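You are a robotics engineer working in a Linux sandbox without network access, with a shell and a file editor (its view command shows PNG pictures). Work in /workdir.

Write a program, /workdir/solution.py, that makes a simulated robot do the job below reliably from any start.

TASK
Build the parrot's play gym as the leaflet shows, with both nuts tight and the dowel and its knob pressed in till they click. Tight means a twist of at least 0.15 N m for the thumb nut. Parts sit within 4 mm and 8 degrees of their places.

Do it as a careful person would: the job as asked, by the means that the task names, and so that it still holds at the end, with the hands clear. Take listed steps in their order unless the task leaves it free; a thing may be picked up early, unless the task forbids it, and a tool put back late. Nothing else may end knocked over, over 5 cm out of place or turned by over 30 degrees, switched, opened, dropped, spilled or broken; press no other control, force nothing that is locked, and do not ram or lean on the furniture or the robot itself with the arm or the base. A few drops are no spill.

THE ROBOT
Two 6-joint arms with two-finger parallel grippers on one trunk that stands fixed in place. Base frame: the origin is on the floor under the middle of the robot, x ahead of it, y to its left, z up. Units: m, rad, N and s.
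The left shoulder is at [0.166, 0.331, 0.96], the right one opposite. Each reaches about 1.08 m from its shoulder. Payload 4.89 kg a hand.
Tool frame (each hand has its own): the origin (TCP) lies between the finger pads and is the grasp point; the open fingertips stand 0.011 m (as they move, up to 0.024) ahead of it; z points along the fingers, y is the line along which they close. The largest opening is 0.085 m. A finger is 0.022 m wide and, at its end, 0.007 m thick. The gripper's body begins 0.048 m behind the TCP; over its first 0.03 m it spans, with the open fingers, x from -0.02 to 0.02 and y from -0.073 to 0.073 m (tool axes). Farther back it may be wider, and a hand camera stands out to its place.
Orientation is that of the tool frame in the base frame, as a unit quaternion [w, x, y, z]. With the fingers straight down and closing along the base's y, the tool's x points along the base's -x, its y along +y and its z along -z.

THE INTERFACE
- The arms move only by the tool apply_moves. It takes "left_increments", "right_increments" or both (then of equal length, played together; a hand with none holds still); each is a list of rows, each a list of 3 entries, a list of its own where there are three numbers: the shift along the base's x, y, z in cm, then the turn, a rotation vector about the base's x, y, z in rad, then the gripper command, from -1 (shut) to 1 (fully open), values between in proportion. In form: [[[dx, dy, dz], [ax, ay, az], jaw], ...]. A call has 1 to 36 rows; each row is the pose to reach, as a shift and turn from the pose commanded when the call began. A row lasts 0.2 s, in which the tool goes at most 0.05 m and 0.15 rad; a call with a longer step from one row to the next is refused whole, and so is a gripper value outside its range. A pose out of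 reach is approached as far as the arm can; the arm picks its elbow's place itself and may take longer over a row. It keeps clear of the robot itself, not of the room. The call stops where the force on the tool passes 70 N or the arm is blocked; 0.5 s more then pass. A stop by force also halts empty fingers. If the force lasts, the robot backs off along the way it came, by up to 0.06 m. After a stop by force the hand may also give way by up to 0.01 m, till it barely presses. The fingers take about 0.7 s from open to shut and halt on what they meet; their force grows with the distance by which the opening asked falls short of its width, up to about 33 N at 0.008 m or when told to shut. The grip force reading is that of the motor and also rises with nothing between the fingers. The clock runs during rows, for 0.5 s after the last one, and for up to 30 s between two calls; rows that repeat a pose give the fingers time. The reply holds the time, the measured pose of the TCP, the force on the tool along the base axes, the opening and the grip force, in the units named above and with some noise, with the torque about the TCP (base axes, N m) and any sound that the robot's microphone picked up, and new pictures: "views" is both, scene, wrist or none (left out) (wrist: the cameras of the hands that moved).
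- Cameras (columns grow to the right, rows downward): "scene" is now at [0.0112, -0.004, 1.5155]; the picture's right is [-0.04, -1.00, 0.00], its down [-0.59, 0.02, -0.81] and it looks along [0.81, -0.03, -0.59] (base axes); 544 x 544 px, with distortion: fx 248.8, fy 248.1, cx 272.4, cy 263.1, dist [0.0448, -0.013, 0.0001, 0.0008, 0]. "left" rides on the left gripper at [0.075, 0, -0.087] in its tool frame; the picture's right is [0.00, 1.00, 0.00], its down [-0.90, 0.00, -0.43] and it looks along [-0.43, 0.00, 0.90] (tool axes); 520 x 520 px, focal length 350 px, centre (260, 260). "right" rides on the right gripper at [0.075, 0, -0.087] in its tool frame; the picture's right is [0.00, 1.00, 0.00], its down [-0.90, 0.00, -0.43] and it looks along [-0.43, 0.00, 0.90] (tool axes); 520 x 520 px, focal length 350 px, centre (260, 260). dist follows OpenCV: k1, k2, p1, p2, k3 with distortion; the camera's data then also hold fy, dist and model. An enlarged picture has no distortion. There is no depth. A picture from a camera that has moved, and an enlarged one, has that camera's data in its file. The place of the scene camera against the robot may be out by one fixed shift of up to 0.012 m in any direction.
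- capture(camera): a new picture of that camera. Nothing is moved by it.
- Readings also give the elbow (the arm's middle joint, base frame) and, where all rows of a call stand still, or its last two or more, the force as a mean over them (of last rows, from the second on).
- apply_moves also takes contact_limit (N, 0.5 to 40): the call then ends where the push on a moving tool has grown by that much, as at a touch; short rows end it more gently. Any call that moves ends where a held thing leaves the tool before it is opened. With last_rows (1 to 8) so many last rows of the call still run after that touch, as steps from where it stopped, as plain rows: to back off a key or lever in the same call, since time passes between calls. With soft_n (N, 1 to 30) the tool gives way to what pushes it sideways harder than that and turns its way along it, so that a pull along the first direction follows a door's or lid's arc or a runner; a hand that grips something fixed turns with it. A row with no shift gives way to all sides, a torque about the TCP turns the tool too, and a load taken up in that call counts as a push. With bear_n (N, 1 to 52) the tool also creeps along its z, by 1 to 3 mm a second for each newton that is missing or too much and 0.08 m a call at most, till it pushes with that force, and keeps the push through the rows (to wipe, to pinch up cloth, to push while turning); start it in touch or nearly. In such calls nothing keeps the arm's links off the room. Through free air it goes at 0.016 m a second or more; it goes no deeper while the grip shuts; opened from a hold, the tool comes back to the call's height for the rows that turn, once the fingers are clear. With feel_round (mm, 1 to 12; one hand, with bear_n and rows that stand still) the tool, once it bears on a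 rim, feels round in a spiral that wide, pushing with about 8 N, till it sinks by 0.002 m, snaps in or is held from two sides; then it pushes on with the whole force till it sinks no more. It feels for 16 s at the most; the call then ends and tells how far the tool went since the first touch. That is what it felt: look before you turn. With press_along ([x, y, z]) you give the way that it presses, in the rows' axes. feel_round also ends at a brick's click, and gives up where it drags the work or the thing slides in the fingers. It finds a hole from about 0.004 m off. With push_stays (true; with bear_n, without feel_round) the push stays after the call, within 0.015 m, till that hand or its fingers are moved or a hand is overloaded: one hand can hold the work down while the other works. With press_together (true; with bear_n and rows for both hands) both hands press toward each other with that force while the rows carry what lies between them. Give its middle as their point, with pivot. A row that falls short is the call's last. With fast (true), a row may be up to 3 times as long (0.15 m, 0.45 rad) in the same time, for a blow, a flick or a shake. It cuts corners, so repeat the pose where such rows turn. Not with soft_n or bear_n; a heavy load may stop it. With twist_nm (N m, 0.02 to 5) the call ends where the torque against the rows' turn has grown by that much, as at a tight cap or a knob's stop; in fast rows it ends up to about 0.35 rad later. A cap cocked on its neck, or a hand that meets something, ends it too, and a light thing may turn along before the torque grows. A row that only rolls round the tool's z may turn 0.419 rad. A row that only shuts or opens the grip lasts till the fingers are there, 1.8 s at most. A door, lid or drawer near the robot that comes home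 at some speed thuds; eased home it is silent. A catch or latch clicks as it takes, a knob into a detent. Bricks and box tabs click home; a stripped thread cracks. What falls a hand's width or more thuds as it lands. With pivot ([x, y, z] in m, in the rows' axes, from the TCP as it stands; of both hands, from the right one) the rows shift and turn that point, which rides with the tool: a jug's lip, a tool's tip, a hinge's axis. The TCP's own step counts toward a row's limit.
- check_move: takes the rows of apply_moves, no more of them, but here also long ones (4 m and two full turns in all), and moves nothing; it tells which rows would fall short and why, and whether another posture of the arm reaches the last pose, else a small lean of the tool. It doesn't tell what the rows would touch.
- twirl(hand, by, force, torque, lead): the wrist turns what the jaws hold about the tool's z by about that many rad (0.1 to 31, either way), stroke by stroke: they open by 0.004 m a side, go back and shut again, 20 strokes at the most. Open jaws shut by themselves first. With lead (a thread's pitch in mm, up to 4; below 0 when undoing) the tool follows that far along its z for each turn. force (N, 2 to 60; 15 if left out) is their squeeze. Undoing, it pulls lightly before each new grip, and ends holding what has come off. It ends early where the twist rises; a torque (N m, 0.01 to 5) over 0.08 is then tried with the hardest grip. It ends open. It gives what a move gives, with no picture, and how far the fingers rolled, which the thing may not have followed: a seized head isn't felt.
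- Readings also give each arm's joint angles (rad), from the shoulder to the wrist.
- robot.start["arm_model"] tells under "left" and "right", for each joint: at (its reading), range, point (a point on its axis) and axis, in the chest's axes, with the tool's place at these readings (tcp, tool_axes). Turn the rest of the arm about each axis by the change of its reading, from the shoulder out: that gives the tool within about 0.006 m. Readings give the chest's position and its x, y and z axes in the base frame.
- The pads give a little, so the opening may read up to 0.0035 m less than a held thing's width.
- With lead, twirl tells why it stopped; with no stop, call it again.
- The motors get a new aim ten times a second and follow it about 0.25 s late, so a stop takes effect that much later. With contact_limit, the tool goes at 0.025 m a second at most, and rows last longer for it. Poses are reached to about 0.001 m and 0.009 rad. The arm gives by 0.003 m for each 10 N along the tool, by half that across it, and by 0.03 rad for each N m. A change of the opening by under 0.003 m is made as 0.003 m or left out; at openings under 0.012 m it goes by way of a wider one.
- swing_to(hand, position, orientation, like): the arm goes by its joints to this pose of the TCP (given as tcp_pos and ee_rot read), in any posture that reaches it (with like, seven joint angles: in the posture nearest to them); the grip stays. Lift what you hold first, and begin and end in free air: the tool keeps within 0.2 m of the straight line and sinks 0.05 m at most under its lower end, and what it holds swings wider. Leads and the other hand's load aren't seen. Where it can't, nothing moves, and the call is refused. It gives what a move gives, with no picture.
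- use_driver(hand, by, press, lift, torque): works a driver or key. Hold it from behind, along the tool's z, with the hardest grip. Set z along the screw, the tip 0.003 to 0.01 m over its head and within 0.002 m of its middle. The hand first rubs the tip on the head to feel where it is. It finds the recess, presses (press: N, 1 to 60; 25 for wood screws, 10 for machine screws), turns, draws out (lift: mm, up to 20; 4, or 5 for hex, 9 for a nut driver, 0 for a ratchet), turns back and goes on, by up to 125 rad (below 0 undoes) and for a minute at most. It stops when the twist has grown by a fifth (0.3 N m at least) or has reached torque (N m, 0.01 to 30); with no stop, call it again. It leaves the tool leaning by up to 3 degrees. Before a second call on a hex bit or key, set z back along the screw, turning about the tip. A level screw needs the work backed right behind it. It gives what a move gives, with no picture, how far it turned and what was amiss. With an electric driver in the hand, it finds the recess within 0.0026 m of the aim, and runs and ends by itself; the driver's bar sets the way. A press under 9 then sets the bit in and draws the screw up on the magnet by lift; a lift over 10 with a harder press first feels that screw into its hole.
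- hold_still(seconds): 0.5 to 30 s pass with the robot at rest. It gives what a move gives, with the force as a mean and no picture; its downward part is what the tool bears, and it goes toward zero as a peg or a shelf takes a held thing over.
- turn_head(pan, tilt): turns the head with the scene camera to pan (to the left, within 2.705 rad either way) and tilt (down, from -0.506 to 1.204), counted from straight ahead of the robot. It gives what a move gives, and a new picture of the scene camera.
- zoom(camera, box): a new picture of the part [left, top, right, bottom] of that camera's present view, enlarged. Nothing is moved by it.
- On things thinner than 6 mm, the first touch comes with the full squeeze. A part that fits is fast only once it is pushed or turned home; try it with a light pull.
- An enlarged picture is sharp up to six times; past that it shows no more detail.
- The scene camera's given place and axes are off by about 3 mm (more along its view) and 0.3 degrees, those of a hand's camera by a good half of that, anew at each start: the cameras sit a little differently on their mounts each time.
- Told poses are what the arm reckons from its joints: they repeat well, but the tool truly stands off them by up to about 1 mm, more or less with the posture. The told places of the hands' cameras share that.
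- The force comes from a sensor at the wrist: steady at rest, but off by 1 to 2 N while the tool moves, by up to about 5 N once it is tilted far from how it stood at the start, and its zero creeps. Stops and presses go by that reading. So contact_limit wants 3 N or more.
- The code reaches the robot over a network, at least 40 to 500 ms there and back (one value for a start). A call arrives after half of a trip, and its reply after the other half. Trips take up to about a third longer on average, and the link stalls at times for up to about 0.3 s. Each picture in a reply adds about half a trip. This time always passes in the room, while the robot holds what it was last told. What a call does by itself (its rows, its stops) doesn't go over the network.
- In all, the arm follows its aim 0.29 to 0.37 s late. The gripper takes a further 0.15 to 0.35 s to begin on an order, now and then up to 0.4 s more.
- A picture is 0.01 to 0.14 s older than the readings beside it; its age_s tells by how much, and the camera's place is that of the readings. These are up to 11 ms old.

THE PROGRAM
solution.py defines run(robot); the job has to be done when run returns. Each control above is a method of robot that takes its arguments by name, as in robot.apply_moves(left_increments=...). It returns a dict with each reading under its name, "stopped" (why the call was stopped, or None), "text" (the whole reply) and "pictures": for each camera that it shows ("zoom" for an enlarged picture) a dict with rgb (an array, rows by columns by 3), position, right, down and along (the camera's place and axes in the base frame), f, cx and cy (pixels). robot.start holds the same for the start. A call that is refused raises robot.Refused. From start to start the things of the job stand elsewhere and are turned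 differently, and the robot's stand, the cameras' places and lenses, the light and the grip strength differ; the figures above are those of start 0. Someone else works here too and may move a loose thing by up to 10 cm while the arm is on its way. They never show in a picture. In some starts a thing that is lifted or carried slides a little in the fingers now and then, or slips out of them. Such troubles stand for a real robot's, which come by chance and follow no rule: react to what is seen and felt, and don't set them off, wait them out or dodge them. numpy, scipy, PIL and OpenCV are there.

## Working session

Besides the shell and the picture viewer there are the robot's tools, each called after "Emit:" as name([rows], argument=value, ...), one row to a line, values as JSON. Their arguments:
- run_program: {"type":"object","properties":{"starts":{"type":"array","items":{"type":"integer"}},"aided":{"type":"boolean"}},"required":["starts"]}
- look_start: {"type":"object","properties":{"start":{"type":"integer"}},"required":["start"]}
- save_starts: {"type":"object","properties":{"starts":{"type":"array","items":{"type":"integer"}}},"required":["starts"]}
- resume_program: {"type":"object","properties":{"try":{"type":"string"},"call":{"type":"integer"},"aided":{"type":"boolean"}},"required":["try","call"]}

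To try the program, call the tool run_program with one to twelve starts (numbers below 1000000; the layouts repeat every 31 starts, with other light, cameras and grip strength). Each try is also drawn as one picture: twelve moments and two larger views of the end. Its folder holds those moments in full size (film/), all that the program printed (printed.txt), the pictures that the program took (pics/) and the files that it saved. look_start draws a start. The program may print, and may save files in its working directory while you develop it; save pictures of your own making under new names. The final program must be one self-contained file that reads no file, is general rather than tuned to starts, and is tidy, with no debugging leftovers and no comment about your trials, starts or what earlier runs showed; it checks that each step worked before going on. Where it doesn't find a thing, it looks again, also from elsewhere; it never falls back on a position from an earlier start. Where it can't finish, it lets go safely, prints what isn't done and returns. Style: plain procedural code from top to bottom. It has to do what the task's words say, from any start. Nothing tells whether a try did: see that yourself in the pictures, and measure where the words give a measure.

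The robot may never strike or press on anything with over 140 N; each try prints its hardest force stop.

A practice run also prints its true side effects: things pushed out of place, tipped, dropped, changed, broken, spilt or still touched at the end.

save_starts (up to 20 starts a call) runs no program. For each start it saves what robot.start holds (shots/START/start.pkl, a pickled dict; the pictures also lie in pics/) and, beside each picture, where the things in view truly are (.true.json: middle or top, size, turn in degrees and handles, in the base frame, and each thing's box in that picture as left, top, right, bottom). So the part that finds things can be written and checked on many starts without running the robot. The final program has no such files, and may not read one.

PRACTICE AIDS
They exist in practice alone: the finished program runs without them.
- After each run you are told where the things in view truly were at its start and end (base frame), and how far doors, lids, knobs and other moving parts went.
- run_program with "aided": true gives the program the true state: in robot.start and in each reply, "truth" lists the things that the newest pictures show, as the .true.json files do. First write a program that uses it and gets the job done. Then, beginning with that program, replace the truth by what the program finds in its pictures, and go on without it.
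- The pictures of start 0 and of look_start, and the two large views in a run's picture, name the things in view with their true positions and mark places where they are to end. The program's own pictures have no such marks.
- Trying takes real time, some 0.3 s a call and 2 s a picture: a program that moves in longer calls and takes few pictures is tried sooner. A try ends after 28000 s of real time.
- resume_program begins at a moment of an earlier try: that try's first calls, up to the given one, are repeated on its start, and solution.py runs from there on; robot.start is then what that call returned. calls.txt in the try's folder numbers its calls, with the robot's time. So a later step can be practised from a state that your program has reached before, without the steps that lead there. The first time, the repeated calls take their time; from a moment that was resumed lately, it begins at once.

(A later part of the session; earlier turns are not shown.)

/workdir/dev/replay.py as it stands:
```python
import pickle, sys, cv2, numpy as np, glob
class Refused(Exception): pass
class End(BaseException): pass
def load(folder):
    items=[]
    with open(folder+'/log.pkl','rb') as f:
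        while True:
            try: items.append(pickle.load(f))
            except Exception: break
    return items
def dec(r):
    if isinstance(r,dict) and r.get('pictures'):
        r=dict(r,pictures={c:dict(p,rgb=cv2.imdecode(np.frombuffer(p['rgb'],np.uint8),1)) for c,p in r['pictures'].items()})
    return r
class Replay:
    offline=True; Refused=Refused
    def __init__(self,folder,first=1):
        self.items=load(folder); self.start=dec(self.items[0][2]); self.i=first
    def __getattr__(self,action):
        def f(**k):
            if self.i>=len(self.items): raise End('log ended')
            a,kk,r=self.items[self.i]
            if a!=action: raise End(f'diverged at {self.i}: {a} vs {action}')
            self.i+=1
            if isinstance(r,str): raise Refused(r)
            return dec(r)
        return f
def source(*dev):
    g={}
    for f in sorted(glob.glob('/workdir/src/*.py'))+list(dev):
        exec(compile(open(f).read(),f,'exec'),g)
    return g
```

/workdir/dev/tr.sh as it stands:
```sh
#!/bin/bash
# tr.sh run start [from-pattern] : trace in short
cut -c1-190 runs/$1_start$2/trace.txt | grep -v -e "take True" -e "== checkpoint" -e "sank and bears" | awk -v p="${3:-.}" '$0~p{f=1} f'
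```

```bash
cd /workdir; cat src/70_planning.py; sed -n 1,140p src/40_motion.py
```

```text
# ---------------------------------------------------------------- choosing grips

@functools.lru_cache(maxsize=None)
def grips(kind_name):
    """The ways to hold a kind of part: tool poses in the part's frame, their widths and their costs."""
    shape, found = shapes()[kind_name], []
    aside = 2 if kind_name == "nut" else 7           # a nut's knurled rim creeps off the edge of a pad
    offsets = np.array(list(itertools.product((0, -aside, aside), [0], (3.5, 5, 7, 11, 17))))
    pad = box(np.arange(-10, 11, 2.5), (1, -1), -np.arange(1, 37, 2.5))
    for point, closing, width, extra in KINDS[kind_name]["pinches"]:
        down = unit(closing * closing[2] - Z) if abs(closing[2]) < 1 else X
        for angle in range(-180, 180, 10):
            start = frame(np.cross(closing, down), closing, down, np.array(point) * MM) @ spin(Y, angle)
            touch, bite = [depth_outside(shape, apply(start, (offsets[:, None] + pad * [1, y, 1]).reshape(-1, 3) * MM))
                           .min(1).reshape(len(offsets), -1) < 0 for y in (width / 2 - 0.4, width / 2 + 0.9)]
            for offset, touched in zip(offsets[~bite.any(1)], touch[~bite.any(1)]):
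                if touched.sum() >= 4:
                    spread = np.sqrt(pad[touched][:, [0, 2]].var(0).sum())
                    found.append((start @ pose(offset * MM - Z * reach_of_tips(width * MM)), width * MM,
                                  extra + 4 / (spread + 0.5) + 0.03 * abs(offset[0]) + 1.5 / offset[2]))
    return [np.array(column) for column in zip(*found)]


def grips_of(name):
    """The ways to hold a part; while it is held, only the one."""
    thing = THINGS[name]
    if thing["hand"] is None:
        return grips(thing["kind"])
    return inverse(thing["in_hand"])[None], np.array([thing["width"]]), np.zeros(1)


def pose_costs(hand, at, lift, longest=MAX_STRETCH - 0.002):
    """How awkward tool poses are, from which the tool must also rise by lift; inf where out of reach."""
    stance = posture(hand, at)
    stretch = np.maximum(stance["stretch"], posture(hand, shifted(at, Z * lift))["stretch"])
    tilt = np.degrees(np.arccos(np.clip(-at[..., 2, 2], -1, 1)))
    cost = ((tilt / 50) ** 2 + np.maximum(0, stretch - 0.775) / 0.04 + 0.15 * np.abs(stance["roll"])
            + 0.8 * np.maximum(0, at[..., 2, 0]))
    return np.where((stretch < longest) & (tilt < 76), cost, np.inf)


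def foreseen(name, meanwhile=True):
    """What will stand about when this part's turn comes; with meanwhile, also what stands about until then."""
    earlier = [part for part in ORDER[:ORDER.index(name)] if not THINGS[part]["done"]]
    return (solids([name] + ([] if meanwhile else earlier))
            + [(THINGS[part]["shape"], seat_pose(part), 0.0) for part in earlier])


def site(name, T, lift, others, skew=0, gap=FINGER_GAP):
    """A pose among other solids at which the part is to be taken or left, with a first cost of each grip and turn.

    With a skew (degrees) the fingers come down that far askew, and turn the part as they close."""
    thing, (held, widths, _) = THINGS[name], grips_of(name)
    gripped, gap = turned(T, Z * np.radians(skew), apply(T, thing["shape"]["middle"])), gap + 0.6 * MM * abs(skew)
    flips = KINDS[thing["kind"]]["flips"][:None if lean(T) > 45 or thing["hand"] else 1]
    at = np.vstack([gripped @ KINDS[thing["kind"]]["turns"] @ flip for flip in flips])[None] @ held[:, None]
    lowest = (at[..., 2, 3] + reach_of_tips(widths)[:, None] * at[..., 2, 2] - 0.011 * np.abs(at[..., 2, 0])
              - ((widths[:, None] + gap) / 2 + 0.007) * np.abs(at[..., 2, 1]))
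    floor = apply(T, thing["shape"]["cloud"])[:, 2].min()
    if thing["kind"] in ("perch", "rung"):
        floor = level_under(at[..., :3, 3] + 0.02 * at[..., :3, 2])
    over_floor = (lowest - floor) / MM
    lowest_tip, longest = (-4, MAX_STRETCH + 0.001) if thing["hand"] else (1.5, MAX_STRETCH - 0.002)
    usable = (over_floor > lowest_tip) & (at[..., 2, 2] < -0.2)
    costs = {hand: np.full(usable.shape, np.inf) for hand in HANDS}
    for hand in [thing["hand"]] if thing["hand"] else HANDS:
        costs[hand][usable] = pose_costs(hand, at[usable], lift, longest) + 0.5 * np.maximum(0, 2.5 - over_floor[usable])
    return dict(name=name, T=T, gripped=gripped, gap=gap, lift=lift, others=others, at=at, costs=costs, hovers={}, barred=0)


def way_out(hand, at, opening, part, others, spare=AMPLE_ROOM):
    """A clear way for the open hand from the part: the pose where it ends and its clearance."""
    best = (None, 0.0)
    for way in (-at[:3, 2], unit(Z - at[:3, 2]), Z):
        least = spare
        for distance in np.arange(0.012, 0.2, 0.012):
            U = shifted(at, way * distance)
            least = hand_room(hand, U, opening, others, least) if in_reach(hand, U) else 0.0
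            if least <= best[1] or min(room(shape, U, part, 2 * MM) for shape in hand_shapes(in_mm(opening))) < 2 * MM:
                break
            if distance > 0.03 and all(hand_room(hand, U, o, part + others, 0.01) >= 0.01 for o in (0.0, opening)):
                best = U, least
                break
        if best[1] >= spare:
            break
    return best


def access(hand, place, at, width):
    """For the tool pose at which a part is held at a site: where the empty hand hovers, and the least clearance."""
    opening, others, shape = width + place["gap"], place["others"], THINGS[place["name"]]["shape"]
    part, gripped = [(shape, place["T"], 0.0)], [(shape, place["gripped"], 0.0)]
    if (room(hand_shapes(in_mm(width))[1], at, gripped, 2 * MM) < 2 * MM
            or min(room(piece, at, part, 2 * MM) for piece in hand_shapes(in_mm(opening))) < 2 * MM):
        return None, 0.0
    spare = hand_room(hand, at, opening, others, AMPLE_ROOM)
    for height in np.linspace(0, place["lift"], int(place["lift"] / 0.015) + 2):
        if spare > LEAST_ROOM:
            spare = hand_room(hand, shifted(at, Z * height), width, others, spare)
    return way_out(hand, at, opening, part, others, spare) if spare > LEAST_ROOM else (None, 0.0)


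def check_site(place, hand, grip, turn):
    """Add to a first cost what the lack of room makes of it."""
    hover, spare = access(hand, place, place["at"][grip, turn], grips_of(place["name"])[1][grip])
    place["hovers"][hand, grip, turn] = hover
    place["barred"] += hover is None
    place["costs"][hand][grip, turn] += (AMPLE_ROOM - spare) / (3 * MM) if spare > LEAST_ROOM else np.inf


def totals(source, target):
    own = grips_of(source["name"])[2]
    return np.array([own + source["costs"][hand].min(1) + target["costs"][hand].min(1) for hand in HANDS])


def choose_grip(source, target, patience=8000):
    """The best hand and grip to bring the part from one site to the other, or None."""
    _, widths, own = grips_of(source["name"])
    total, best = totals(source, target), None
    for count in range(patience):
        side, grip = np.unravel_index(total.argmin(), total.shape)
        if total[side, grip] >= (best["cost"] - 0.01 * count if best else np.inf):
            break
        hand = HANDS[side]
        keys = [(hand, grip, place["costs"][hand][grip].argmin()) for place in (source, target)]
        unchecked = [(place, key) for place, key in zip((source, target), keys) if key not in place["hovers"]]
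        if unchecked:
            place, key = max(unchecked[::-1], key=lambda pair: pair[0]["barred"])
            check_site(place, *key)
            total[side, grip] = own[grip] + source["costs"][hand][grip].min() + target["costs"][hand][grip].min()
        else:
            best = dict(hand=hand, cost=total[side, grip], width=widths[grip], source=source, target=target,
                        hover=source["hovers"][keys[0]], take=source["at"][keys[0][1:]],
                        leave=target["at"][keys[1][1:]])
    return best


def elbow_room(points, others):
    """How far the points lie, seen from above, from the table's edge and the other solids; on the base, from its rim."""
    spare = np.array([cv2.pointPolygonTest(JOB["table outline"], tuple(point[:2]), True) - 0.03 for point in points])
    for shape, T, _ in others:
        rim = cv2.convexHull(apply(T, shape["cloud"])[:, :2].astype(np.float32))
        apart = np.array([-cv2.pointPolygonTest(rim, tuple(point[:2]), True) for point in points])
        spare = np.minimum(spare, np.abs(apart) if shape is shapes()["base"] else apart)
    return spare


def free_spots(name, others, count):
    """Roomy places on the table or on the bare base, where both hands can get at a part."""
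    spots = box(np.arange(0.6, 0.95, 0.025), np.arange(-0.35, 0.36, 0.025), [0])
    spots[:, 2] = level_under(spots)
    spare, base = np.where(from_cup_holes(spots) < 0.025, 0, elbow_room(spots, others)), THINGS["base"]
    if THINGS[name]["shape"]["size"] < 0.05:
        holes = apply(base["T"], base["shape"]["points"][base["shape"]["owner"] < 0])
        spare = np.minimum(spare, np.linalg.norm(spots[:, None, :2] - holes[:, :2], axis=2).min(1) + 0.005)
    far = np.hypot(spots[:, 0] - 0.06, np.abs(spots[:, 1]) + 0.42)
    worth, chosen = np.where(spare > 0.022, np.minimum(spare, 0.045) - 0.12 * far, -np.inf), []
    while len(chosen) < count and worth.max() > -np.inf:
        chosen.append(spots[worth.argmax()])
        worth[np.linalg.norm(spots - chosen[-1], axis=1) < 0.06] = -np.inf
    return chosen


def rest_sites(name, start):
    """Sites at which the part, taken from the pose start, can be laid down for a while."""
    thing, others = THINGS[name], foreseen(name)
    if name == "perch":
        for y in (-0.02, 0.01, -0.06):
            T = THINGS["base"]["T"] @ pose((-0.07, y, BASE_TOP * MM)) @ spin(Z, 90)
            if room(thing["shape"], shifted(T, Z * 0.006), others, 0.005) >= 0.005:
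                yield site(name, T, LIFT_OFF, others)
    rests = resting(thing)[1:] if thing["kind"] in ("post", "dowel") else [
        way for way in resting(thing) if lean(way[0]) < lean(start) + 45]
    for spot, (rest, period) in itertools.product(free_spots(name, others, 12 if thing["kind"] == "side" else 6), rests):
        for yaw in np.arange(0, period or 1, 30):
            T = pose(spot) @ spin(Z, yaw) @ rest
            feet = apply(T, thing["shape"]["cloud"])
            steady = (level_under(feet) == spot[2]).all() and all(on_table(p, 0.03) for p in feet[::1 + len(feet) // 40])
            if steady and room(thing["shape"], shifted(T, Z * 0.008), others, 0.007) >= 0.007:
                yield site(name, T, LIFT_OFF, others)


def seat_pose(name, height=0.0, offset=0 * X):
    """Where the part belongs, raised by a height and set off, going by how the base and its mates truly stand."""
    thing, base = THINGS[name], THINGS["base"]["T"]
    T = base @ shifted(thing["seat"], Z * height + offset)
    mates = [THINGS[mate] for mate in thing["mates"]]
    if not mates or not all(mate["done"] for mate in mates):
        return T
    anchors = [(thing["seat"][0, 3], mate["seat"][1, 3], thing["seat"][2, 3] + height) for mate in mates]
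    found = np.array([apply(mate["T"] @ inverse(mate["seat"]), anchor) for mate, anchor in zip(mates, anchors)])
    yaw = np.degrees(np.arctan2(*(found[0] - found[-1])[1::-1])) - 90 if len(mates) > 1 else heading(T)
    return pose([*found.mean(0)[:2], T[2, 3]] + offset) @ spin(Z, yaw)


def best_first(places, bound):
    """The most promising of the sites in turn, going by a bound on their cost that rises as grips are ruled out."""
    places = list(places)
    for _ in range(min(30, len(places))):
        place = places.pop(np.argmin([bound(place) for place in places]))
        if bound(place) == np.inf:
            return
        yield place


def plan_detour(name, source, seat, best=None):
    """A plan that lays the part down where a better grip can be had, if that beats the best so far."""
    def bound(rest):
        return totals(source, rest).min() + totals(rest, seat).min()

    for rest in best_first(rest_sites(name, source["T"]), bound):
        if best and bound(rest) >= best["cost"] - (not best["final"]):
            break
        first = choose_grip(source, rest, 800)
        second = first and choose_grip(rest, seat, 800)
        if second and (best is None or first["cost"] + second["cost"] < best["cost"]):
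            best = dict(first, final=False, cost=first["cost"] + second["cost"])
    return best


def plan_shift(name, source=None):
    """A plan that lays the part down in the open; unless it is held already, at a place from where there is a way on."""
    def bound(rest):
        return totals(source or rest, rest).min() + lean(rest["T"]) / 12 + 3 * rest["T"][0, 2]

    seat, rests = seat_site(name), best_first(rest_sites(name, THINGS[name]["T"]), bound)
    for plan in itertools.islice(filter(None, (choose_grip(source or rest, rest, 800) for rest in rests)), 10):
        if not source or choose_grip(plan["target"], seat) or plan_detour(name, plan["target"], seat):
            return dict(plan, final=False)
    return None


def seat_site(name):
    """The part's seat as a site; a nut's grip has to leave the arm a good swing clockwise."""
    seat = site(name, seat_pose(name), THINGS[name]["entry"] + HOVER, foreseen(name, meanwhile=False))
    for costs in seat["costs"].values() if THINGS[name]["kind"] == "nut" else ():
        ahead = np.cumprod([np.roll(costs < np.inf, k, axis=1) for k in range(8)], axis=0).sum(0)
        costs[:] = np.where(ahead > 3, costs + 0.25 * (8 - ahead), np.inf)
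    return seat


def source_site(name, others):
    thing = THINGS[name]
    return site(name, thing["T"], thing["entry"] + HOVER if thing["on"] else LIFT_OFF, others)


def plan_move(name, others, straight=True):
    """How to fetch the part from among these solids to its seat, or else to a place from where that can be done."""
    source, seat = source_site(name, others), seat_site(name)
    best = choose_grip(source, seat) if straight else None
    best = best and dict(best, final=True)
    if best is None or best["cost"] > AWKWARD:
        best = plan_detour(name, source, seat, best)
    return best


def plan_askew(name):
    """A plan that brings a loose part into the open although the fingers have little room or can't get square to it."""
    thing, others = THINGS[name], solids([name])
    for skew in () if thing["on"] else (0, 15, -15, 30, -30, 40, -40, 50, -50):
        source = site(name, thing["T"], LIFT_OFF, others, skew, FINGER_GAP if skew else 0.004)
        free = not skew or all(room(thing["shape"], shifted(T, Z * 3 * MM), others, MM) >= MM
                               for T in line(thing["T"], source["gripped"]))
        plan = free and choose_grip(source, source, 800) and plan_shift(name, source)
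        if plan:
            return plan
    return None


def fingertip_presses(name):
    """Hands and tool poses with the shut fingertips just over the part's top and room to come down; the best first."""
    thing, others = THINGS[name], solids([name])
    shape, part = thing["shape"], [(thing["shape"], thing["T"], 0.0)]
    skin, inner = apply(thing["T"], shape["skin"]), apply(thing["T"], (shape["skin"] + shape["cores"]) / 2)
    found = []
    for x, y, _ in inner[np.unique(np.round(inner[:, :2] / 0.012), axis=0, return_index=True)[1]]:
        top = np.array([x, y, skin[np.linalg.norm(skin[:, :2] - [x, y], axis=1) < 0.011, 2].max(initial=0.0) + 0.003])
        off_middle = np.linalg.norm((top - apply(thing["T"], shape["middle"]))[:2])
        for yaw, pitch in itertools.product(range(-180, 180, 30), (0, 20, 40, 55)):
            T = pointing(top, yaw, pitch) @ pose([-0.009 * (pitch > 0), 0, -reach_of_tips(0.0)])
            found += [(pose_costs(hand, T, LIFT_OFF) + off_middle / 0.015, hand, T) for hand in HANDS]
    return [(hand, T) for cost, hand, T in sorted(found, key=lambda press: press[0])[:1500] if cost < np.inf
            and all(hand_room(hand, shifted(T, Z * height), 0.0, near, LEAST_ROOM) >= LEAST_ROOM
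                    for height, near in ((-0.004, others), (0.0, part), (LIFT_OFF, others)))]


def plan_drag(name):
    """A hand, a pose from which it presses on a loose part, and a shift that draws the part into the open; or None."""
    thing, others = THINGS[name], solids([name])
    shape, start = thing["shape"], thing["T"]
    fixed = solids([part for part in ORDER if not THINGS[part]["on"]])
    skin = apply(start, shape["skin"][::1 + len(shape["skin"]) // 60])
    rolls = len(KINDS[thing["kind"]]["turns"]) == ROUND and 45 < lean(start) < 135
    length = unit(start[:3, 2] * [1, 1, 0]) if rolls else X
    rings = lathe([(distance, 0) for distance in (0.018, 0.04, 0.07, 0.1)], 24)
    shifts = rings[(np.abs(rings[:, 1]) < 0.019) | (not rolls)] @ [length, np.cross(Z, length), Z]

    def burden(shift):
        return (0.1 * np.linalg.norm(shift) + 0.3 * max(0.8, from_shoulders(skin + shift).mean())
                - np.minimum(elbow_room(skin + shift, others), 0.03).mean())

    worst, presses = burden(0 * X) - 0.002, fingertip_presses(name)
    for value, *shift in sorted((burden(shift), *shift) for shift in shifts):
        path = line(start, shifted(start, shift), 0.005)
        if value < worst and all(room(shape, shifted(T, Z * 0.004), fixed, MM) > -MM for T in path):
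            for hand, at in presses[:150]:
                if all(in_reach(hand, T) and hand_room(hand, shifted(T, -0.004 * Z), 0.0, others, LEAST_ROOM) >= LEAST_ROOM
                       for T in line(at, shifted(at, shift), 0.008)[::-1]):
                    return hand, at, np.array(shift)
    return None


# ---------------------------------------------------------------- the arms

def call(action, **arguments):
    try:
        reply = getattr(JOB["robot"], action)(**arguments)
    except JOB["robot"].Refused as refusal:
        raise Mishap(f"{action} was refused: {refusal}") from refusal
    if "left_tcp_pos" in reply:
        JOB["reading"] = reply
    JOB["clicked"] |= any(sound in str(reply.get("heard")) for sound in ("click", "snap"))
    return reply


def other(hand):
    return HANDS[hand == "left"]


def reading(hand, what):
    return np.array(JOB["reading"][f"{hand}_{what}"], float)


def tool(hand):
    w, x, y, z = reading(hand, "ee_rot")
    return pose(reading(hand, "tcp_pos"), Rotation.from_quat([x, y, z, w]).as_rotvec())


def pointing(xyz, yaw=0.0, pitch=0.0):
    """A tool pose with the fingers down, tipped forward by pitch and swung left by yaw (degrees)."""
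    return pose(xyz) @ spin(Z, yaw) @ spin(Y, 180 - pitch)


PARKED = {"left": pointing((0.42, 0.55, 1.12)), "right": pointing((0.42, -0.55, 1.12))}


def wrist_frame(hand, place, fingers):
    """For tool places and finger directions: the wrist's middle, the arm's plane and its fifth axis."""
    side = 1 if hand == "left" else -1
    wrist = place - 0.242 * fingers
    dx, dy = wrist[..., 0] - 0.06, wrist[..., 1] - 0.42 * side
    angle = np.arctan2(dy, dx) + side * np.arcsin(np.minimum(0.134 / np.hypot(dx, dy), 1))
    across = np.stack([-np.sin(angle), np.cos(angle), 0 * angle], -1)
    return wrist, across, unit(np.cross(fingers, across))


def posture(hand, T):
    """How the arm stands at tool poses T: its stretch, its last joint and where its links lie."""
    side = 1 if hand == "left" else -1
    fingers, back = T[..., :3, 2], -T[..., :3, 0]
    wrist, across, fifth = wrist_frame(hand, T[..., :3, 3], fingers)
    shoulder, knuckle = np.array([0.06, 0.42 * side, 0.96]), wrist - 0.1 * fifth
    span = knuckle + 0.134 * side * across - shoulder
    stretch = np.linalg.norm(span, axis=-1)
    roll = np.arctan2((np.cross(fifth, back) * fingers).sum(-1), (fifth * back).sum(-1))
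    on_span = (stretch ** 2 + 0.425 ** 2 - 0.392 ** 2) / (2 * stretch)
    elbow = (shoulder + unit(span) * on_span[..., None]
             + unit(np.cross(span, across)) * np.sqrt(np.maximum(0.425 ** 2 - on_span ** 2, 0))[..., None])
    forearm = unit(shoulder + span - elbow)
    fit = ((stretch > 0.24) & (np.abs((fingers * across).sum(-1)) < 0.88) & (np.abs(roll) < 2.97)
           & ((forearm * fifth).sum(-1) > -0.75) & ((forearm * fingers).sum(-1) > -0.6))
    return dict(stretch=np.where(fit, stretch, 9.0), roll=roll,
                chain=[wrist + 0.09 * fingers, wrist, knuckle, shoulder + span, elbow])


def from_shoulders(points):
    """How far the points lie from the nearer shoulder, seen from above."""
    return np.hypot(points[..., 0] - 0.06, np.abs(points[..., 1]) - 0.42)


def in_reach(hand, T):
    return posture(hand, T)["stretch"] < MAX_STRETCH


def rolled(hand, place, fingers, roll):
    """The tool pose with this place, finger direction and angle of the last joint."""
    fifth = wrist_frame(hand, place, fingers)[2]
    x = -(fifth * np.cos(roll) + np.cross(fingers, fifth) * np.sin(roll))
    return frame(x, np.cross(fingers, x), fingers, place)


def gap_between(A, B):
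    """The distance between two poses, in rows."""
    return max(np.linalg.norm(A[:3, 3] - B[:3, 3]) / 0.04, np.linalg.norm(turn_between(A, B)) / 0.13)


def line(A, B, step=0.04):
    """Poses on the straight way from A to B, A left out."""
    shift, turn = B[:3, 3] - A[:3, 3], turn_between(A, B)
    count = int(max(np.linalg.norm(shift) / step, gap_between(A, B))) + 1
    return [shifted(turned(A, turn * k / count, A[:3, 3]), shift * k / count) for k in range(1, count + 1)]


def sweep(hand, A, B):
    """Poses from A to B, A left out, with the last joint turning evenly and so within its range."""
    rolls = [posture(hand, T)["roll"] for T in (A, B)]
    count = int(max(gap_between(A, B), abs(rolls[1] - rolls[0]) / 0.13)) + 1
    while True:
        poses = [rolled(hand, A[:3, 3] * (1 - t) + B[:3, 3] * t, unit(A[:3, 2] * (1 - t) + B[:3, 2] * t),
                        rolls[0] * (1 - t) + rolls[1] * t) for t in np.arange(1, count + 1) / count]
        worst = max(map(gap_between, [A] + poses, poses))
        if worst < 1.1 or count > 150:
            return poses
        count = int(count * worst) + 1


def held_by(hand):
    return next((name for name, thing in THINGS.items() if thing["hand"] == hand), None)


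def check_hold(hand, stopped=None):
    """Bring the held thing's pose up to date; if it has left the fingers, say so."""
    name = held_by(hand)
    if name is None:
        return
    thing = THINGS[name]
    thing["T"] = tool(hand) @ thing["in_hand"]
    if reading(hand, "opening") < 0.45 * thing["width"] or "left the tool" in (stopped or ""):
        thing.update(hand=None, last=thing["T"], T=None, on=None)
        JOB["jaw"][hand] = 0.0
        raise Mishap(f"the {name} has slipped out of the fingers")


def play(hand, poses, **options):
    """Run through tool poses; returns why the arm stopped early, or None."""
    jaw = float(np.clip(2 * JOB["jaw"][hand] / FULL_OPENING - 1, -1, 1))
    if gap_between(JOB["aim"][hand], poses[0]) > 1.1:
        poses = line(JOB["aim"][hand], poses[0]) + poses[1:]
    for first in range(0, len(poses), 35):
        aim, part = JOB["aim"][hand], poses[first:first + 35]
        rows = [[(100 * (T[:3, 3] - aim[:3, 3])).tolist(), turn_between(aim, T).tolist(), jaw] for T in part]
        reply = call("apply_moves", **{hand + "_increments": rows}, **options)
        JOB["aim"][hand] = tool(hand) if reply["stopped"] else part[-1]
        check_hold(hand, reply["stopped"])
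        if reply["stopped"]:
            return reply["stopped"]
    return None


def glide(hand, poses):
    """Run through poses in free air and come to rest at the last."""
    JOB["aim"][hand] = tool(hand)
```

```bash
cd /workdir; dev/tr.sh 027 53 | head -70; ls runs/027_start53/ck runs/027_start52/ck runs/027_start51/ck; cat dev/trace.py
```

```text
[25 65s] cameras True ERR(-0.3 -0.8 1.0 t0)
[32 87s]  confirm scene ['(1042 -346 749 y-2 l0)'] -> (1043 -347 749 y-2 l0) 0.07 flat ['0.07']
[67 195s]  locate right nut False None None 
[69 199s]  confirm scene ['(938 -312 754 y9 l0)'] -> (941 -313 754 y9 l0) 0.87 flat ['0.87']
[69 199s]  locate green knob True (941 -313 754 y9 l0) None true?
[71 202s]  confirm scene ['(1007 -341 759 y7 l0)'] -> (1005 -340 759 y7 l0) 0.88 flat ['0.88']
[71 202s]  locate front cup True (1005 -340 759 y7 l0) None ERR(-0.8 0.0 0.5 t0)
[75 237s]  stock
[75 237s] plan right post left c2.4 t40 a4 undr s0.555 -> t40 a-5 undr s0.767  grip [-16.   0.  69.] (1s)
[77 242s]  sight right post True d(-0.3 0.3 0.0 | 0.0 0.0 0.0) ERR(1.0 -0.3 0.5 t0)
[82 255s] DROP right post row 12 of 18 (904 -127 945 y-5 l0)
[83 257s] MISHAP in play the right post has slipped out of the fingers
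[87 262s]  has moved blue block ERR(-0.3 -0.2 0.5 t0)
[89 271s]  confirm scene ['(893 -137 777 y-93 l90)'] -> (893 -137 777 y-92 l90) 0.89 flat ['0.89']
[89 271s]  locate right post True (893 -137 777 y-92 l90) None ERR(-0.4 -0.1 0.5 t90)
[91 276s]  confirm scene ['(913 -218 750 y59 l0)', '(913 -218 750 y59 l0)', '(908 -214 756 y151 l90)'] -> (913 -217 750 y57 l0) 1.03 flat ['1.03', '1.03', '0.59']
[91 276s]  locate blue block True (913 -217 750 y57 l0) None ERR(-0.5 0.8 0.5 t0)
[91 276s]  stock
[91 276s] plan DRAG right post (893 -137 777 y-92 l90) ('right', 't0 a0 undr s0.769', '(887.0 -140.3 814.7 y180.0 l180.0)', array([-100.,    0.,    0.])) 4s
[95 298s]  dragged d(-99.9 0.7 -19.8 | 0.0 0.0 0.0) F[ 0.7 -0.9 -0.2] T[0.16 0.11 0.03] o0.0
[102 314s]  confirm scene ['(838 -137 777 y-88 l90)'] -> (838 -136 777 y-88 l90) 0.89 flat ['0.89']
[102 314s]  locate right post True (838 -136 777 y-88 l90) None ERR(-0.3 -0.2 0.5 t90)
[102 314s]  stock
[102 314s] plan right post right c3.7 t40 a92 over s0.678 -> t50 a-5 undr s0.635  grip [-18.  -0. 126.] (1s)
[105 326s]  sight right post True d(-0.4 -1.0 0.0 | 0.0 0.0 0.0) ERR(-0.7 -1.2 0.5 t90)
[111 340s]  in hand 0.85 0.84 d(-0.4 0.3 -0.0 | -0.0 0.0 0.0) ERR(-0.5 -0.1 1.3 t0)
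[113 343s]  in hand 0.92 0.85 d(-0.0 0.0 -0.0 | 0.0 0.0 -0.0) ERR(-1.2 -0.2 1.6 t0)
[114 347s]  lower short 0.2 dF [-0.5  0.3  1.6] stopped
[117 350s]  inspect right post True 0.85 (rival 0.74) d(0.7 -0.0 -0.4 | 0.0 -0.3 -0.2) ERR(-1.7 -0.4 1.5 t0)
[121 355s]  stock
[121 355s] plan left post left c1.3 t10 a4 undr s0.756 -> t10 a-5 undr s0.779  grip [ -1.   0. 145.] (0s)
[123 360s]  sight left post True d(-0.9 -0.3 0.0 | 0.0 0.0 0.1) ERR(-0.1 -0.3 0.5 t0)
[128 372s] DROP left post row 1 of 13 (843 362 955 y3 l0)
[129 373s] MISHAP in play the left post has slipped out of the fingers
[135 384s]  confirm scene ['(954 402 837 y21 l0)', '(949 379 842 y9 l0)'] -> (919 383 859 y4 l0) 0.88 flat ['0.43', '0.34']
[135 384s]  locate left post True (919 383 859 y4 l0) None ERR(-0.1 -1.6 0.4 t0)
[135 384s]  stock
[135 384s] plan DRAG left post (919 383 859 y4 l0) ('left', 't20 a0 undr s0.706', '(918.8 378.1 984.2 y180.0 l160.0)', array([-87.,  50.,   0.])) 1s
[139 404s]  dragged d(-86.4 50.3 -30.8 | 0.0 0.0 0.0) F[ 0.6 -0.5 -0.8] T[0.07 0.02 0.05] o0.0
[146 417s]  confirm scene ['(808 428 752 y174 l90)'] -> (807 428 752 y-104 l90) 0.90 flat ['0.89']
[146 417s]  locate left post True (807 428 752 y-104 l90) None ERR(0.2 -0.4 0.8 t90)
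[146 417s]  stock
[146 417s] plan left post left c4.0 t30 a-10 over s0.458 -> t60 a-5 undr s0.627  grip [-18.   0. 148.] (0s)
[148 424s]  sight left post False d(0.0 0.0 0.0 | 0.0 0.0 0.0) ERR(0.2 -0.4 0.8 t90)
[148 424s] MISHAP in take the left post is not where it was
[152 430s]  has moved red rung ERR(60.6 -4.2 1.0 t0)
[154 437s]  confirm scene ['(807 428 752 y-104 l90)', '(831 425 752 y-6 l90)'] -> (807 428 752 y-103 l90) 0.96 flat ['0.96', '0.73']
[154 437s]  locate left post True (807 428 752 y-103 l90) None ERR(-0.2 -0.3 0.8 t90)
[156 445s]  confirm scene ['(685 381 750 y121 l0)'] -> (683 379 750 y121 l0) 1.03 flat ['1.03']
[156 445s]  locate red rung True (683 379 750 y121 l0) None ERR(0.2 -0.6 1.0 t0)
[156 445s]  stock
[156 445s] plan left post left c3.7 t40 a-9 over s0.498 -> t50 a-5 undr s0.638  grip [-18.   0.  86.] (0s)
[158 453s]  sight left post True d(-1.6 -0.0 0.0 | -0.0 0.0 0.1) ERR(-1.8 -0.6 0.8 t90)
[164 470s]  in hand 0.76 0.77 d(-0.2 -0.1 -2.5 | -0.1 0.0 0.0) ERR(-0.4 -1.2 0.3 t0)
[166 472s]  in hand 0.88 0.82 d(-0.1 0.0 -0.0 | -0.0 0.0 -0.0) ERR(-0.4 -0.9 -0.1 t0)
[167 477s]  lower short -0.6 dF [0.8 0.1 1.1] stopped
[170 479s]  inspect left post True 0.90 (rival 0.87) d(0.4 0.2 -0.3 | -0.1 -0.1 -0.4) ERR(-1.7 -1.2 1.5 t0)
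[174 484s]  stock
[177 484s]  stock
[180 484s]  stock
[183 484s]  stock
[183 484s] plan left ladder side left c1.0 t10 a4 undr s0.721 -> t10 a-5 undr s0.690  grip [ 7. -0. 82.] (4s)
[185 495s]  sight left ladder side True d(0.3 -0.5 0.0 | 0.0 0.0 0.4) ERR(0.2 -0.4 0.5 t0)
[190 507s] DROP left ladder side row 8 of 12 (830 123 859 y-5 l0)
[191 509s] MISHAP in play the left ladder side has slipped out of the fingers
[197 529s]  confirm scene ['(895 260 827 y5 l0)'] -> (902 263 827 y2 l0) 0.59 flat ['0.59']
[199 538s]  confirm scene ['(749 177 831 y-166 l0)'] -> (750 178 831 y-166 l0) 0.39 flat ['0.39']
[201 544s]  confirm scene ['(931 149 831 y-171 l0)'] -> (929 149 831 y-172 l0) 0.37 flat ['0.37']
[201 544s]  locate left ladder side True (902 263 827 y2 l0) None ERR(-14.3 -3.6 12.5 t0)
[201 544s]  stock
runs/027_start51/ck:
104.pkl
136.pkl
138.pkl
214.pkl
292.pkl
33.pkl
369.pkl
41.pkl
445.pkl
519.pkl
594.pkl
63.pkl
667.pkl
671.pkl
679.pkl
691.pkl
727.pkl

runs/027_start52/ck:
121.pkl
129.pkl
141.pkl
172.pkl
173.pkl
183.pkl
288.pkl
336.pkl
417.pkl
47.pkl
500.pkl
583.pkl
65.pkl
666.pkl
73.pkl
748.pkl
833.pkl
837.pkl
845.pkl
855.pkl
86.pkl
869.pkl
908.pkl

runs/027_start53/ck:
117.pkl
121.pkl
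129.pkl
140.pkl
148.pkl
170.pkl
174.pkl
177.pkl
180.pkl
183.pkl
191.pkl
201.pkl
212.pkl
219.pkl
228.pkl
235.pkl
242.pkl
253.pkl
258.pkl
266.pkl
277.pkl
312.pkl
71.pkl
75.pkl
83.pkl
96.pkl
import json as _js
_CFG = _js.load(open("/workdir/dev/cfg.json")) if "_CFG" not in globals() else _CFG
_LOG = None
def _say(*a):
    global _LOG
    line = "[%d %.0fs] " % (JOB["robot"].n + JOB.get("n0", 0), JOB["reading"]["time_s"]) + " ".join(str(x) for x in a)
    if type(JOB["robot"]._r).__name__ == "Replay":
        print(line); return
    if _LOG is None:
        _LOG = open("trace.txt", "w"); open("cfg_used.json", "w").write(_js.dumps(_CFG))
    _LOG.write(line + "\n"); _LOG.flush()
def _d(A, B):
    """B against A: shift mm, turn deg"""
    return "d(%.1f %.1f %.1f | %.1f %.1f %.1f)" % (*((B[:3, 3] - A[:3, 3]) * 1000), *np.degrees(turn_between(A, B)))
def _desc(hand, T):
    f = T[:3, 2]
    return "t%.0f a%.0f %s s%.3f" % (np.degrees(np.arccos(min(1, -f[2]))), np.degrees(np.arctan2(f[1], f[0])), 'over' if T[2, 0] > 0.05 else 'undr', posture(hand, T)['stretch'])
def _wrap(name, after, before=None):
    if name not in globals(): return
    f = globals()[name]
    def g(*a, **k):
        s = before(*a, **k) if before else None
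        try:
            r = f(*a, **k)
        except Mishap as e:
            if not getattr(e, "told", False):
                e.told = True; _say("MISHAP in", name, e)
            raise
        if after: after(r, s, *a, **k)
        return r
    globals()[name] = g
def _save(tag):
    if type(JOB["robot"]._r).__name__ == "Replay": return
    _os.makedirs("ck", exist_ok=True)
    _pk.dump((THINGS, {k: v for k, v in JOB.items() if k not in ("robot", "reading")}, JOB["robot"].n), open("ck/%d.pkl" % (JOB["robot"].n + JOB.get("n0", 0)), "wb"))
    _say("== checkpoint", tag)
def _plan(p, s, name, *a, **k):
    _say("plan", name, None if p is None else "%s c%.1f %s -> %s %s grip %s (%.0fs)" % (p["hand"], p["cost"], _desc(p["hand"], p["take"]), _desc(p["hand"], p["leave"]), "" if p["final"] else "STAGE" + _p(p["target"]["T"]), ((inverse(p["target"]["T"]) @ p["leave"])[:3, 3] * 1000).round(), _tm.process_time() - s))
_wrap("plan_move", lambda p, s, *a, **k: JOB.get("quiet") or _plan(p, s, *a, **k), lambda *a, **k: _tm.process_time())
_wrap("fetch_early", lambda p, s, name: JOB.pop("quiet"), lambda name: JOB.update(quiet=True))
_wrap("take", None, lambda name, plan: JOB.get("quiet") and _plan(plan, _tm.process_time(), "EARLY " + name))
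_wrap("plan_askew", lambda p, s, name: _say("plan ASKEW", name, p and p["source"]["gap"]))
_wrap("see_top", lambda r, s, name: _say(" top off", name, (1000 * r).round(1)))
_wrap("has_moved", lambda r, s, name, tiles: r and _say(" has moved", name, _true(name)))
_wrap("thread_on", lambda r, s, hand, name: _say(" threaded", r, "calls", JOB["robot"].n - s, _force(hand), "short %.1f of %.1f" % (1000 * short_of_seat(name), 1000 * THINGS[name]["entry"])), lambda *a: JOB["robot"].n)
_wrap("sight", lambda r, s, view, name: _say(" sight", name, r, _d(s, THINGS[name]["T"]), _true(name)), lambda view, name: THINGS[name]["T"])
_NM = {'base': 'play gym base', 'post': 'perch post', 'perch': 'long perch', 'side': 'ladder side', 'cup': 'feed cup', 'nut': 'thumb nut'}
def _true(name):
    """believed less true (aided tries)"""
    t = THINGS[name]
    if not JOB.get("truth") or t["T"] is None: return ""
    c = [u for u in JOB["truth"] if u["name"] == _NM.get(t["kind"]) or (t["kind"] not in _NM and (t["colour"] in u["name"] or t["kind"] in ("dowel", "knob")) and (t["kind"] in u["name"] or t["kind"] == "hexagon"))]
    if not c: return "true?"
    m = apply(t["T"], t["shape"]["middle"])
    u = min(c, key=lambda u: np.linalg.norm(m - u["centre"]))
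    return "ERR(%.1f %.1f %.1f t%s)" % (*((m - u["centre"]) * 1000), u["tilt"])
_LAST = {}
_wrap("likeliest", lambda r, s, fits: _LAST.update(fits=fits))
_wrap("likeness", lambda r, s, name, *a, **k: _LAST.setdefault("like", []).append((name, *r)))
_wrap("fit_in_hand", lambda r, s, view, name: _say(" in hand", " ".join("%.2f" % f[1] for f in _LAST["fits"]), _d(s, THINGS[name]["T"]), _true(name)), lambda view, name: view["tool"] @ THINGS[name]["in_hand"])
_wrap("fit_base", lambda r, s, *a: (not r or gap_between(s, THINGS["base"]["T"]) > 0.02) and _say(" base", r, _d(s, THINGS["base"]["T"]), _true("base")), lambda *a: THINGS["base"]["T"])
_wrap("fit_mate", lambda r, s, view, name, *a, **k: (gap_between(s, THINGS[name]["T"]) > 0.07 or name == 'dowel' and s is not THINGS[name]['T']) and _say(" mate", name, _d(s, THINGS[name]["T"]), "lean %.2f" % lean(THINGS[name]["T"])), lambda view, name, *a, **k: THINGS[name]["T"])
def _force(hand): return "F%s T%s o%.1f" % (reading(hand, "wrist_force").round(1), reading(hand, "wrist_torque").round(2), reading(hand, "opening") * 1000)
_wrap("lower", lambda r, s, hand, name, *a: _say(" lower short %.1f" % (r * 1000), "dF", (reading(hand, "wrist_force") - s).round(1), "stopped" if JOB["reading"]["stopped"] else "-"), lambda hand, *a: reading(hand, "wrist_force"))
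_wrap("take", lambda r, s, name, plan: _say(" take", r, _force(plan["hand"])))
def _insp(r, s, view, name):
    fits = [f[1:] for f in _LAST["like"]]
    T, sc = max(fits, key=lambda f: f[1] + 0.05 * (f is fits[0]))
    _say(" inspect", name, r, "%.2f (rival %.2f)" % (sc, max([0] + [f[1] for f in fits if abs(f[0][2, 3] - T[2, 3]) > 0.002])), _d(seat_pose(name), T), _true(name))
_wrap("inspect", _insp, lambda *a: _LAST.update(like=[]))
def _m(name, T): return "None" if T is None else "(%.0f %.0f %.0f y%.0f l%.0f)" % (*(apply(T, THINGS[name]["shape"]["middle"]) * 1000), heading(T), lean(T))
_wrap("confirm", lambda r, s, name, guesses, first: _say(" confirm", first["camera"], [_m(name, T) for T in guesses], "->", _m(name, r[0]), "%.2f" % r[1], "flat", ["%.2f" % f[1] for f in _LAST["fits"][:len(guesses)]]))
_wrap("take_stock", lambda r, s, *a: _say(" stock"), lambda *a: _LAST.update(like=[]))
_wrap("plan_drag", lambda p, s, name: _say("plan DRAG", name, _m(name, THINGS[name]["T"]), p and (p[0], _desc(p[0], p[1]), _p(p[1]), (1000 * p[2]).round()), "%.0fs" % (_tm.process_time() - s)), lambda *a: _tm.process_time())
_wrap("plan_shift", lambda p, s, name, *a: _plan(p, s, "SHIFT " + name), lambda *a: _tm.process_time())
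_wrap("learn_cameras", lambda r, s, *a: _say("cameras", r, _true("base")))
_wrap("bear_down", lambda r, s, hand, force, *a, **k: _say(" bear", force, k, _d(s, tool(hand)), _force(hand), "short %.1f" % (1000 * short_of_seat(held_by(hand))) if held_by(hand) else ""), lambda hand, *a, **k: tool(hand))
_wrap("tighten", lambda r, s, hand, name: _say(" tight", r, "after %d calls" % (JOB["robot"].n - s), _force(hand), "short %.1f" % (1000 * short_of_seat(name))), lambda *a: JOB["robot"].n)
_wrap("locate", lambda r, s, name, *a: _say(" locate", name, r, _m(name, THINGS[name]["T"]), THINGS[name]["on"], _true(name)))
_wrap("locate_board", lambda r, s, name: _say(" locate board", name, _p(THINGS[name]["T"]), _true(name)))
_wrap("slide_base", lambda r, s, c: s is not THINGS["base"]["T"] and _say(" drawn near", _d(s, THINGS["base"]["T"]), _true("base"), "%.3f" % remoteness(THINGS["base"]["T"])), lambda c: THINGS["base"]["T"])
_wrap("feel_along", lambda r, s, hand, poses, limit: limit == 25 and _say(" drag", r, _force(hand)))
_wrap("build_in", None, lambda name: _save(name))
_wrap("take_stock", None, lambda *a: any(t["T"] is None or t["doubt"] for t in THINGS.values()) and _save("stock"))
for _n in ("advance", "travel", "glide", "play", "insert", "lay_down", "line_up", "make_fast", "fetch", "put_aside"): _wrap(_n, None)
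_call0 = call
def call(action, **k):
    r = _call0(action, **k)
    if r.get("truth"): JOB["truth"] = r["truth"]["things"] if isinstance(r["truth"], dict) else r["truth"]
    extra = [l for l in r.get("text", "").split("\n") if not l.startswith(("left_", "right_", "time_s", "chest", "head pan", "taken", "left joints", "right joints", "truth")) and "as much as was asked" not in l and l != r.get("stopped")]
    if extra and action not in ("capture", "zoom", "turn_head"): _say("  text:", " / ".join(extra)[:300])
    if r.get("stopped") and "asked" not in r["stopped"]: _say("  STOP", r["stopped"])
    return r
def _begin(robot):
    """Set up, from a checkpoint if the config names one; True if resumed."""
    robot = _Rec(robot)
    if not _CFG.get("load"):
        _set_up0(robot); return False
    things, job, n = _pk.load(open(_CFG["load"], "rb"))
    THINGS.clear(); THINGS.update(things); JOB.clear(); JOB.update(job)
    for t in THINGS.values():
        if t["kind"] in shapes(): t["shape"] = shapes()[t["kind"]]
    JOB.setdefault("clicked", False); JOB.setdefault("free force", {})
    for name, kind_name, colour, seat, mates, entry in leaflet_steps():
        THINGS[name].update(seat=pose((seat + BASE_TOP * Z) * MM), mates=mates, entry=entry * MM, stop=STOPS.get(kind_name, 0) * MM)
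    JOB.update(robot=robot, n0=n + job.get("n0", 0), reading=robot.start)
    if "left_tcp_pos" not in robot.start: call("hold_still", seconds=0.5)
    return True
_set_up0 = set_up

def _sj(r, s, hand, opening):
    if s is not None: _say("  twist drop %.2f" % (s - reading(hand, "wrist_torque")[2]))
_wrap("set_jaw", _sj, lambda hand, opening: reading(hand, "wrist_torque")[2] if JOB.pop("twisted", None) and opening > 0 else None)
_play0 = play
def play(hand, poses, **k):
    r = _play0(hand, poses, **k)
    if r and "twist_nm" in k: JOB["twisted"] = True
    return r

# ---- faults on purpose, to practise the recovery
_travel0 = travel
def travel(hand, goal):
    name = held_by(hand)
    if name is None or not _CFG.get("drop") or goal is PARKED[hand] or THINGS[name].get("dropped"): return _travel0(hand, goal)
    rng = JOB.setdefault("rng", np.random.default_rng([_CFG.get("seed", 0), int(abs(JOB["robot"].start["left_tcp_pos"][0]) * 1e4)]))
    THINGS[name]["dropped"] = True
    if rng.random() > _CFG["drop"].get(THINGS[name]["kind"], _CFG["drop"].get("*", 0)): return _travel0(hand, goal)
    park(other(hand))
    poses = route(hand, goal)
    if poses is None: return _travel0(hand, goal)
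    k = int(rng.integers(0, max(1, min(len(poses), 33) - 2)))
    aim = tool(hand); wide = float(np.clip(2 * (THINGS[name]["width"] + 0.012) / FULL_OPENING - 1, -1, 1))
    part = (poses + poses[-1:] * 4)[:k + 4]
    rows = [[(100 * (T[:3, 3] - aim[:3, 3])).tolist(), turn_between(aim, T).tolist(), -1.0 if i < k else wide] for i, T in enumerate(part)]
    call("apply_moves", **{hand + "_increments": rows[:36]})
    JOB["aim"][hand] = tool(hand)
    _say("DROP", name, "row %d of %d" % (k, len(poses)), _m(name, tool(hand) @ THINGS[name]["in_hand"]))
    set_jaw(hand, 0.0)
    return _travel0(hand, goal)
```

```bash
cd /workdir; dev/tr.sh 027 53 '^\[201 ' | head -30; cat dev/pic.py | head -30; OMP_NUM_THREADS=1 python dev/pic.py runs/027_start53 2 600 194 195 197 199
```

```text
"""pic.py run cols size call... : montage of the pictures of these calls (numbers as in trace.txt), turned upright"""
import sys; sys.path.insert(0,'dev')
from replay import *
import re
run=glob.glob('runs/%s*'%sys.argv[1])[0] if not sys.argv[1].startswith('runs') else sys.argv[1]
cols,size=int(sys.argv[2]),int(sys.argv[3])
it=load(run); n0=int(re.match(r'\[(\d+)',open(run+'/trace.txt').read()).group(1))
first=next(i for i in (0,) ); n0=n0 if n0>60 or 'load' in open(run+'/trace.txt').read()[:0] else 0
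if len(sys.argv)>4 and sys.argv[4].startswith('n0='): n0=int(sys.argv.pop(4)[3:])
ims=[]
for arg in sys.argv[4:]:
    n,*crop=arg.split(':'); a,k,r=it[int(n)-n0]
    c,p=list(dec(r)['pictures'].items())[0]; im=p['rgb'][...,::-1]
    if k.get('camera') in('left','right'): im=im[::-1,::-1]
    if crop:
        x,y,w=map(int,crop[0].split(',')); im=im[y:y+w,x:x+w]
    im=cv2.resize(im,(size,size),interpolation=cv2.INTER_AREA if size<im.shape[0] else cv2.INTER_CUBIC); cv2.putText(im,n,(3,14),0,0.5,(0,0,255),1); ims.append(im)
while len(ims)%cols: ims.append(ims[0]*0)
cv2.imwrite('dev/a.png',np.vstack([np.hstack(ims[i:i+cols]) for i in range(0,len(ims),cols)]))awk: warning: escape sequence `\[' treated as plain `['
awk: cmd. line:1: (FILENAME=- FNR=1) fatal: invalid regexp: unbalanced [: /^[201 /
```

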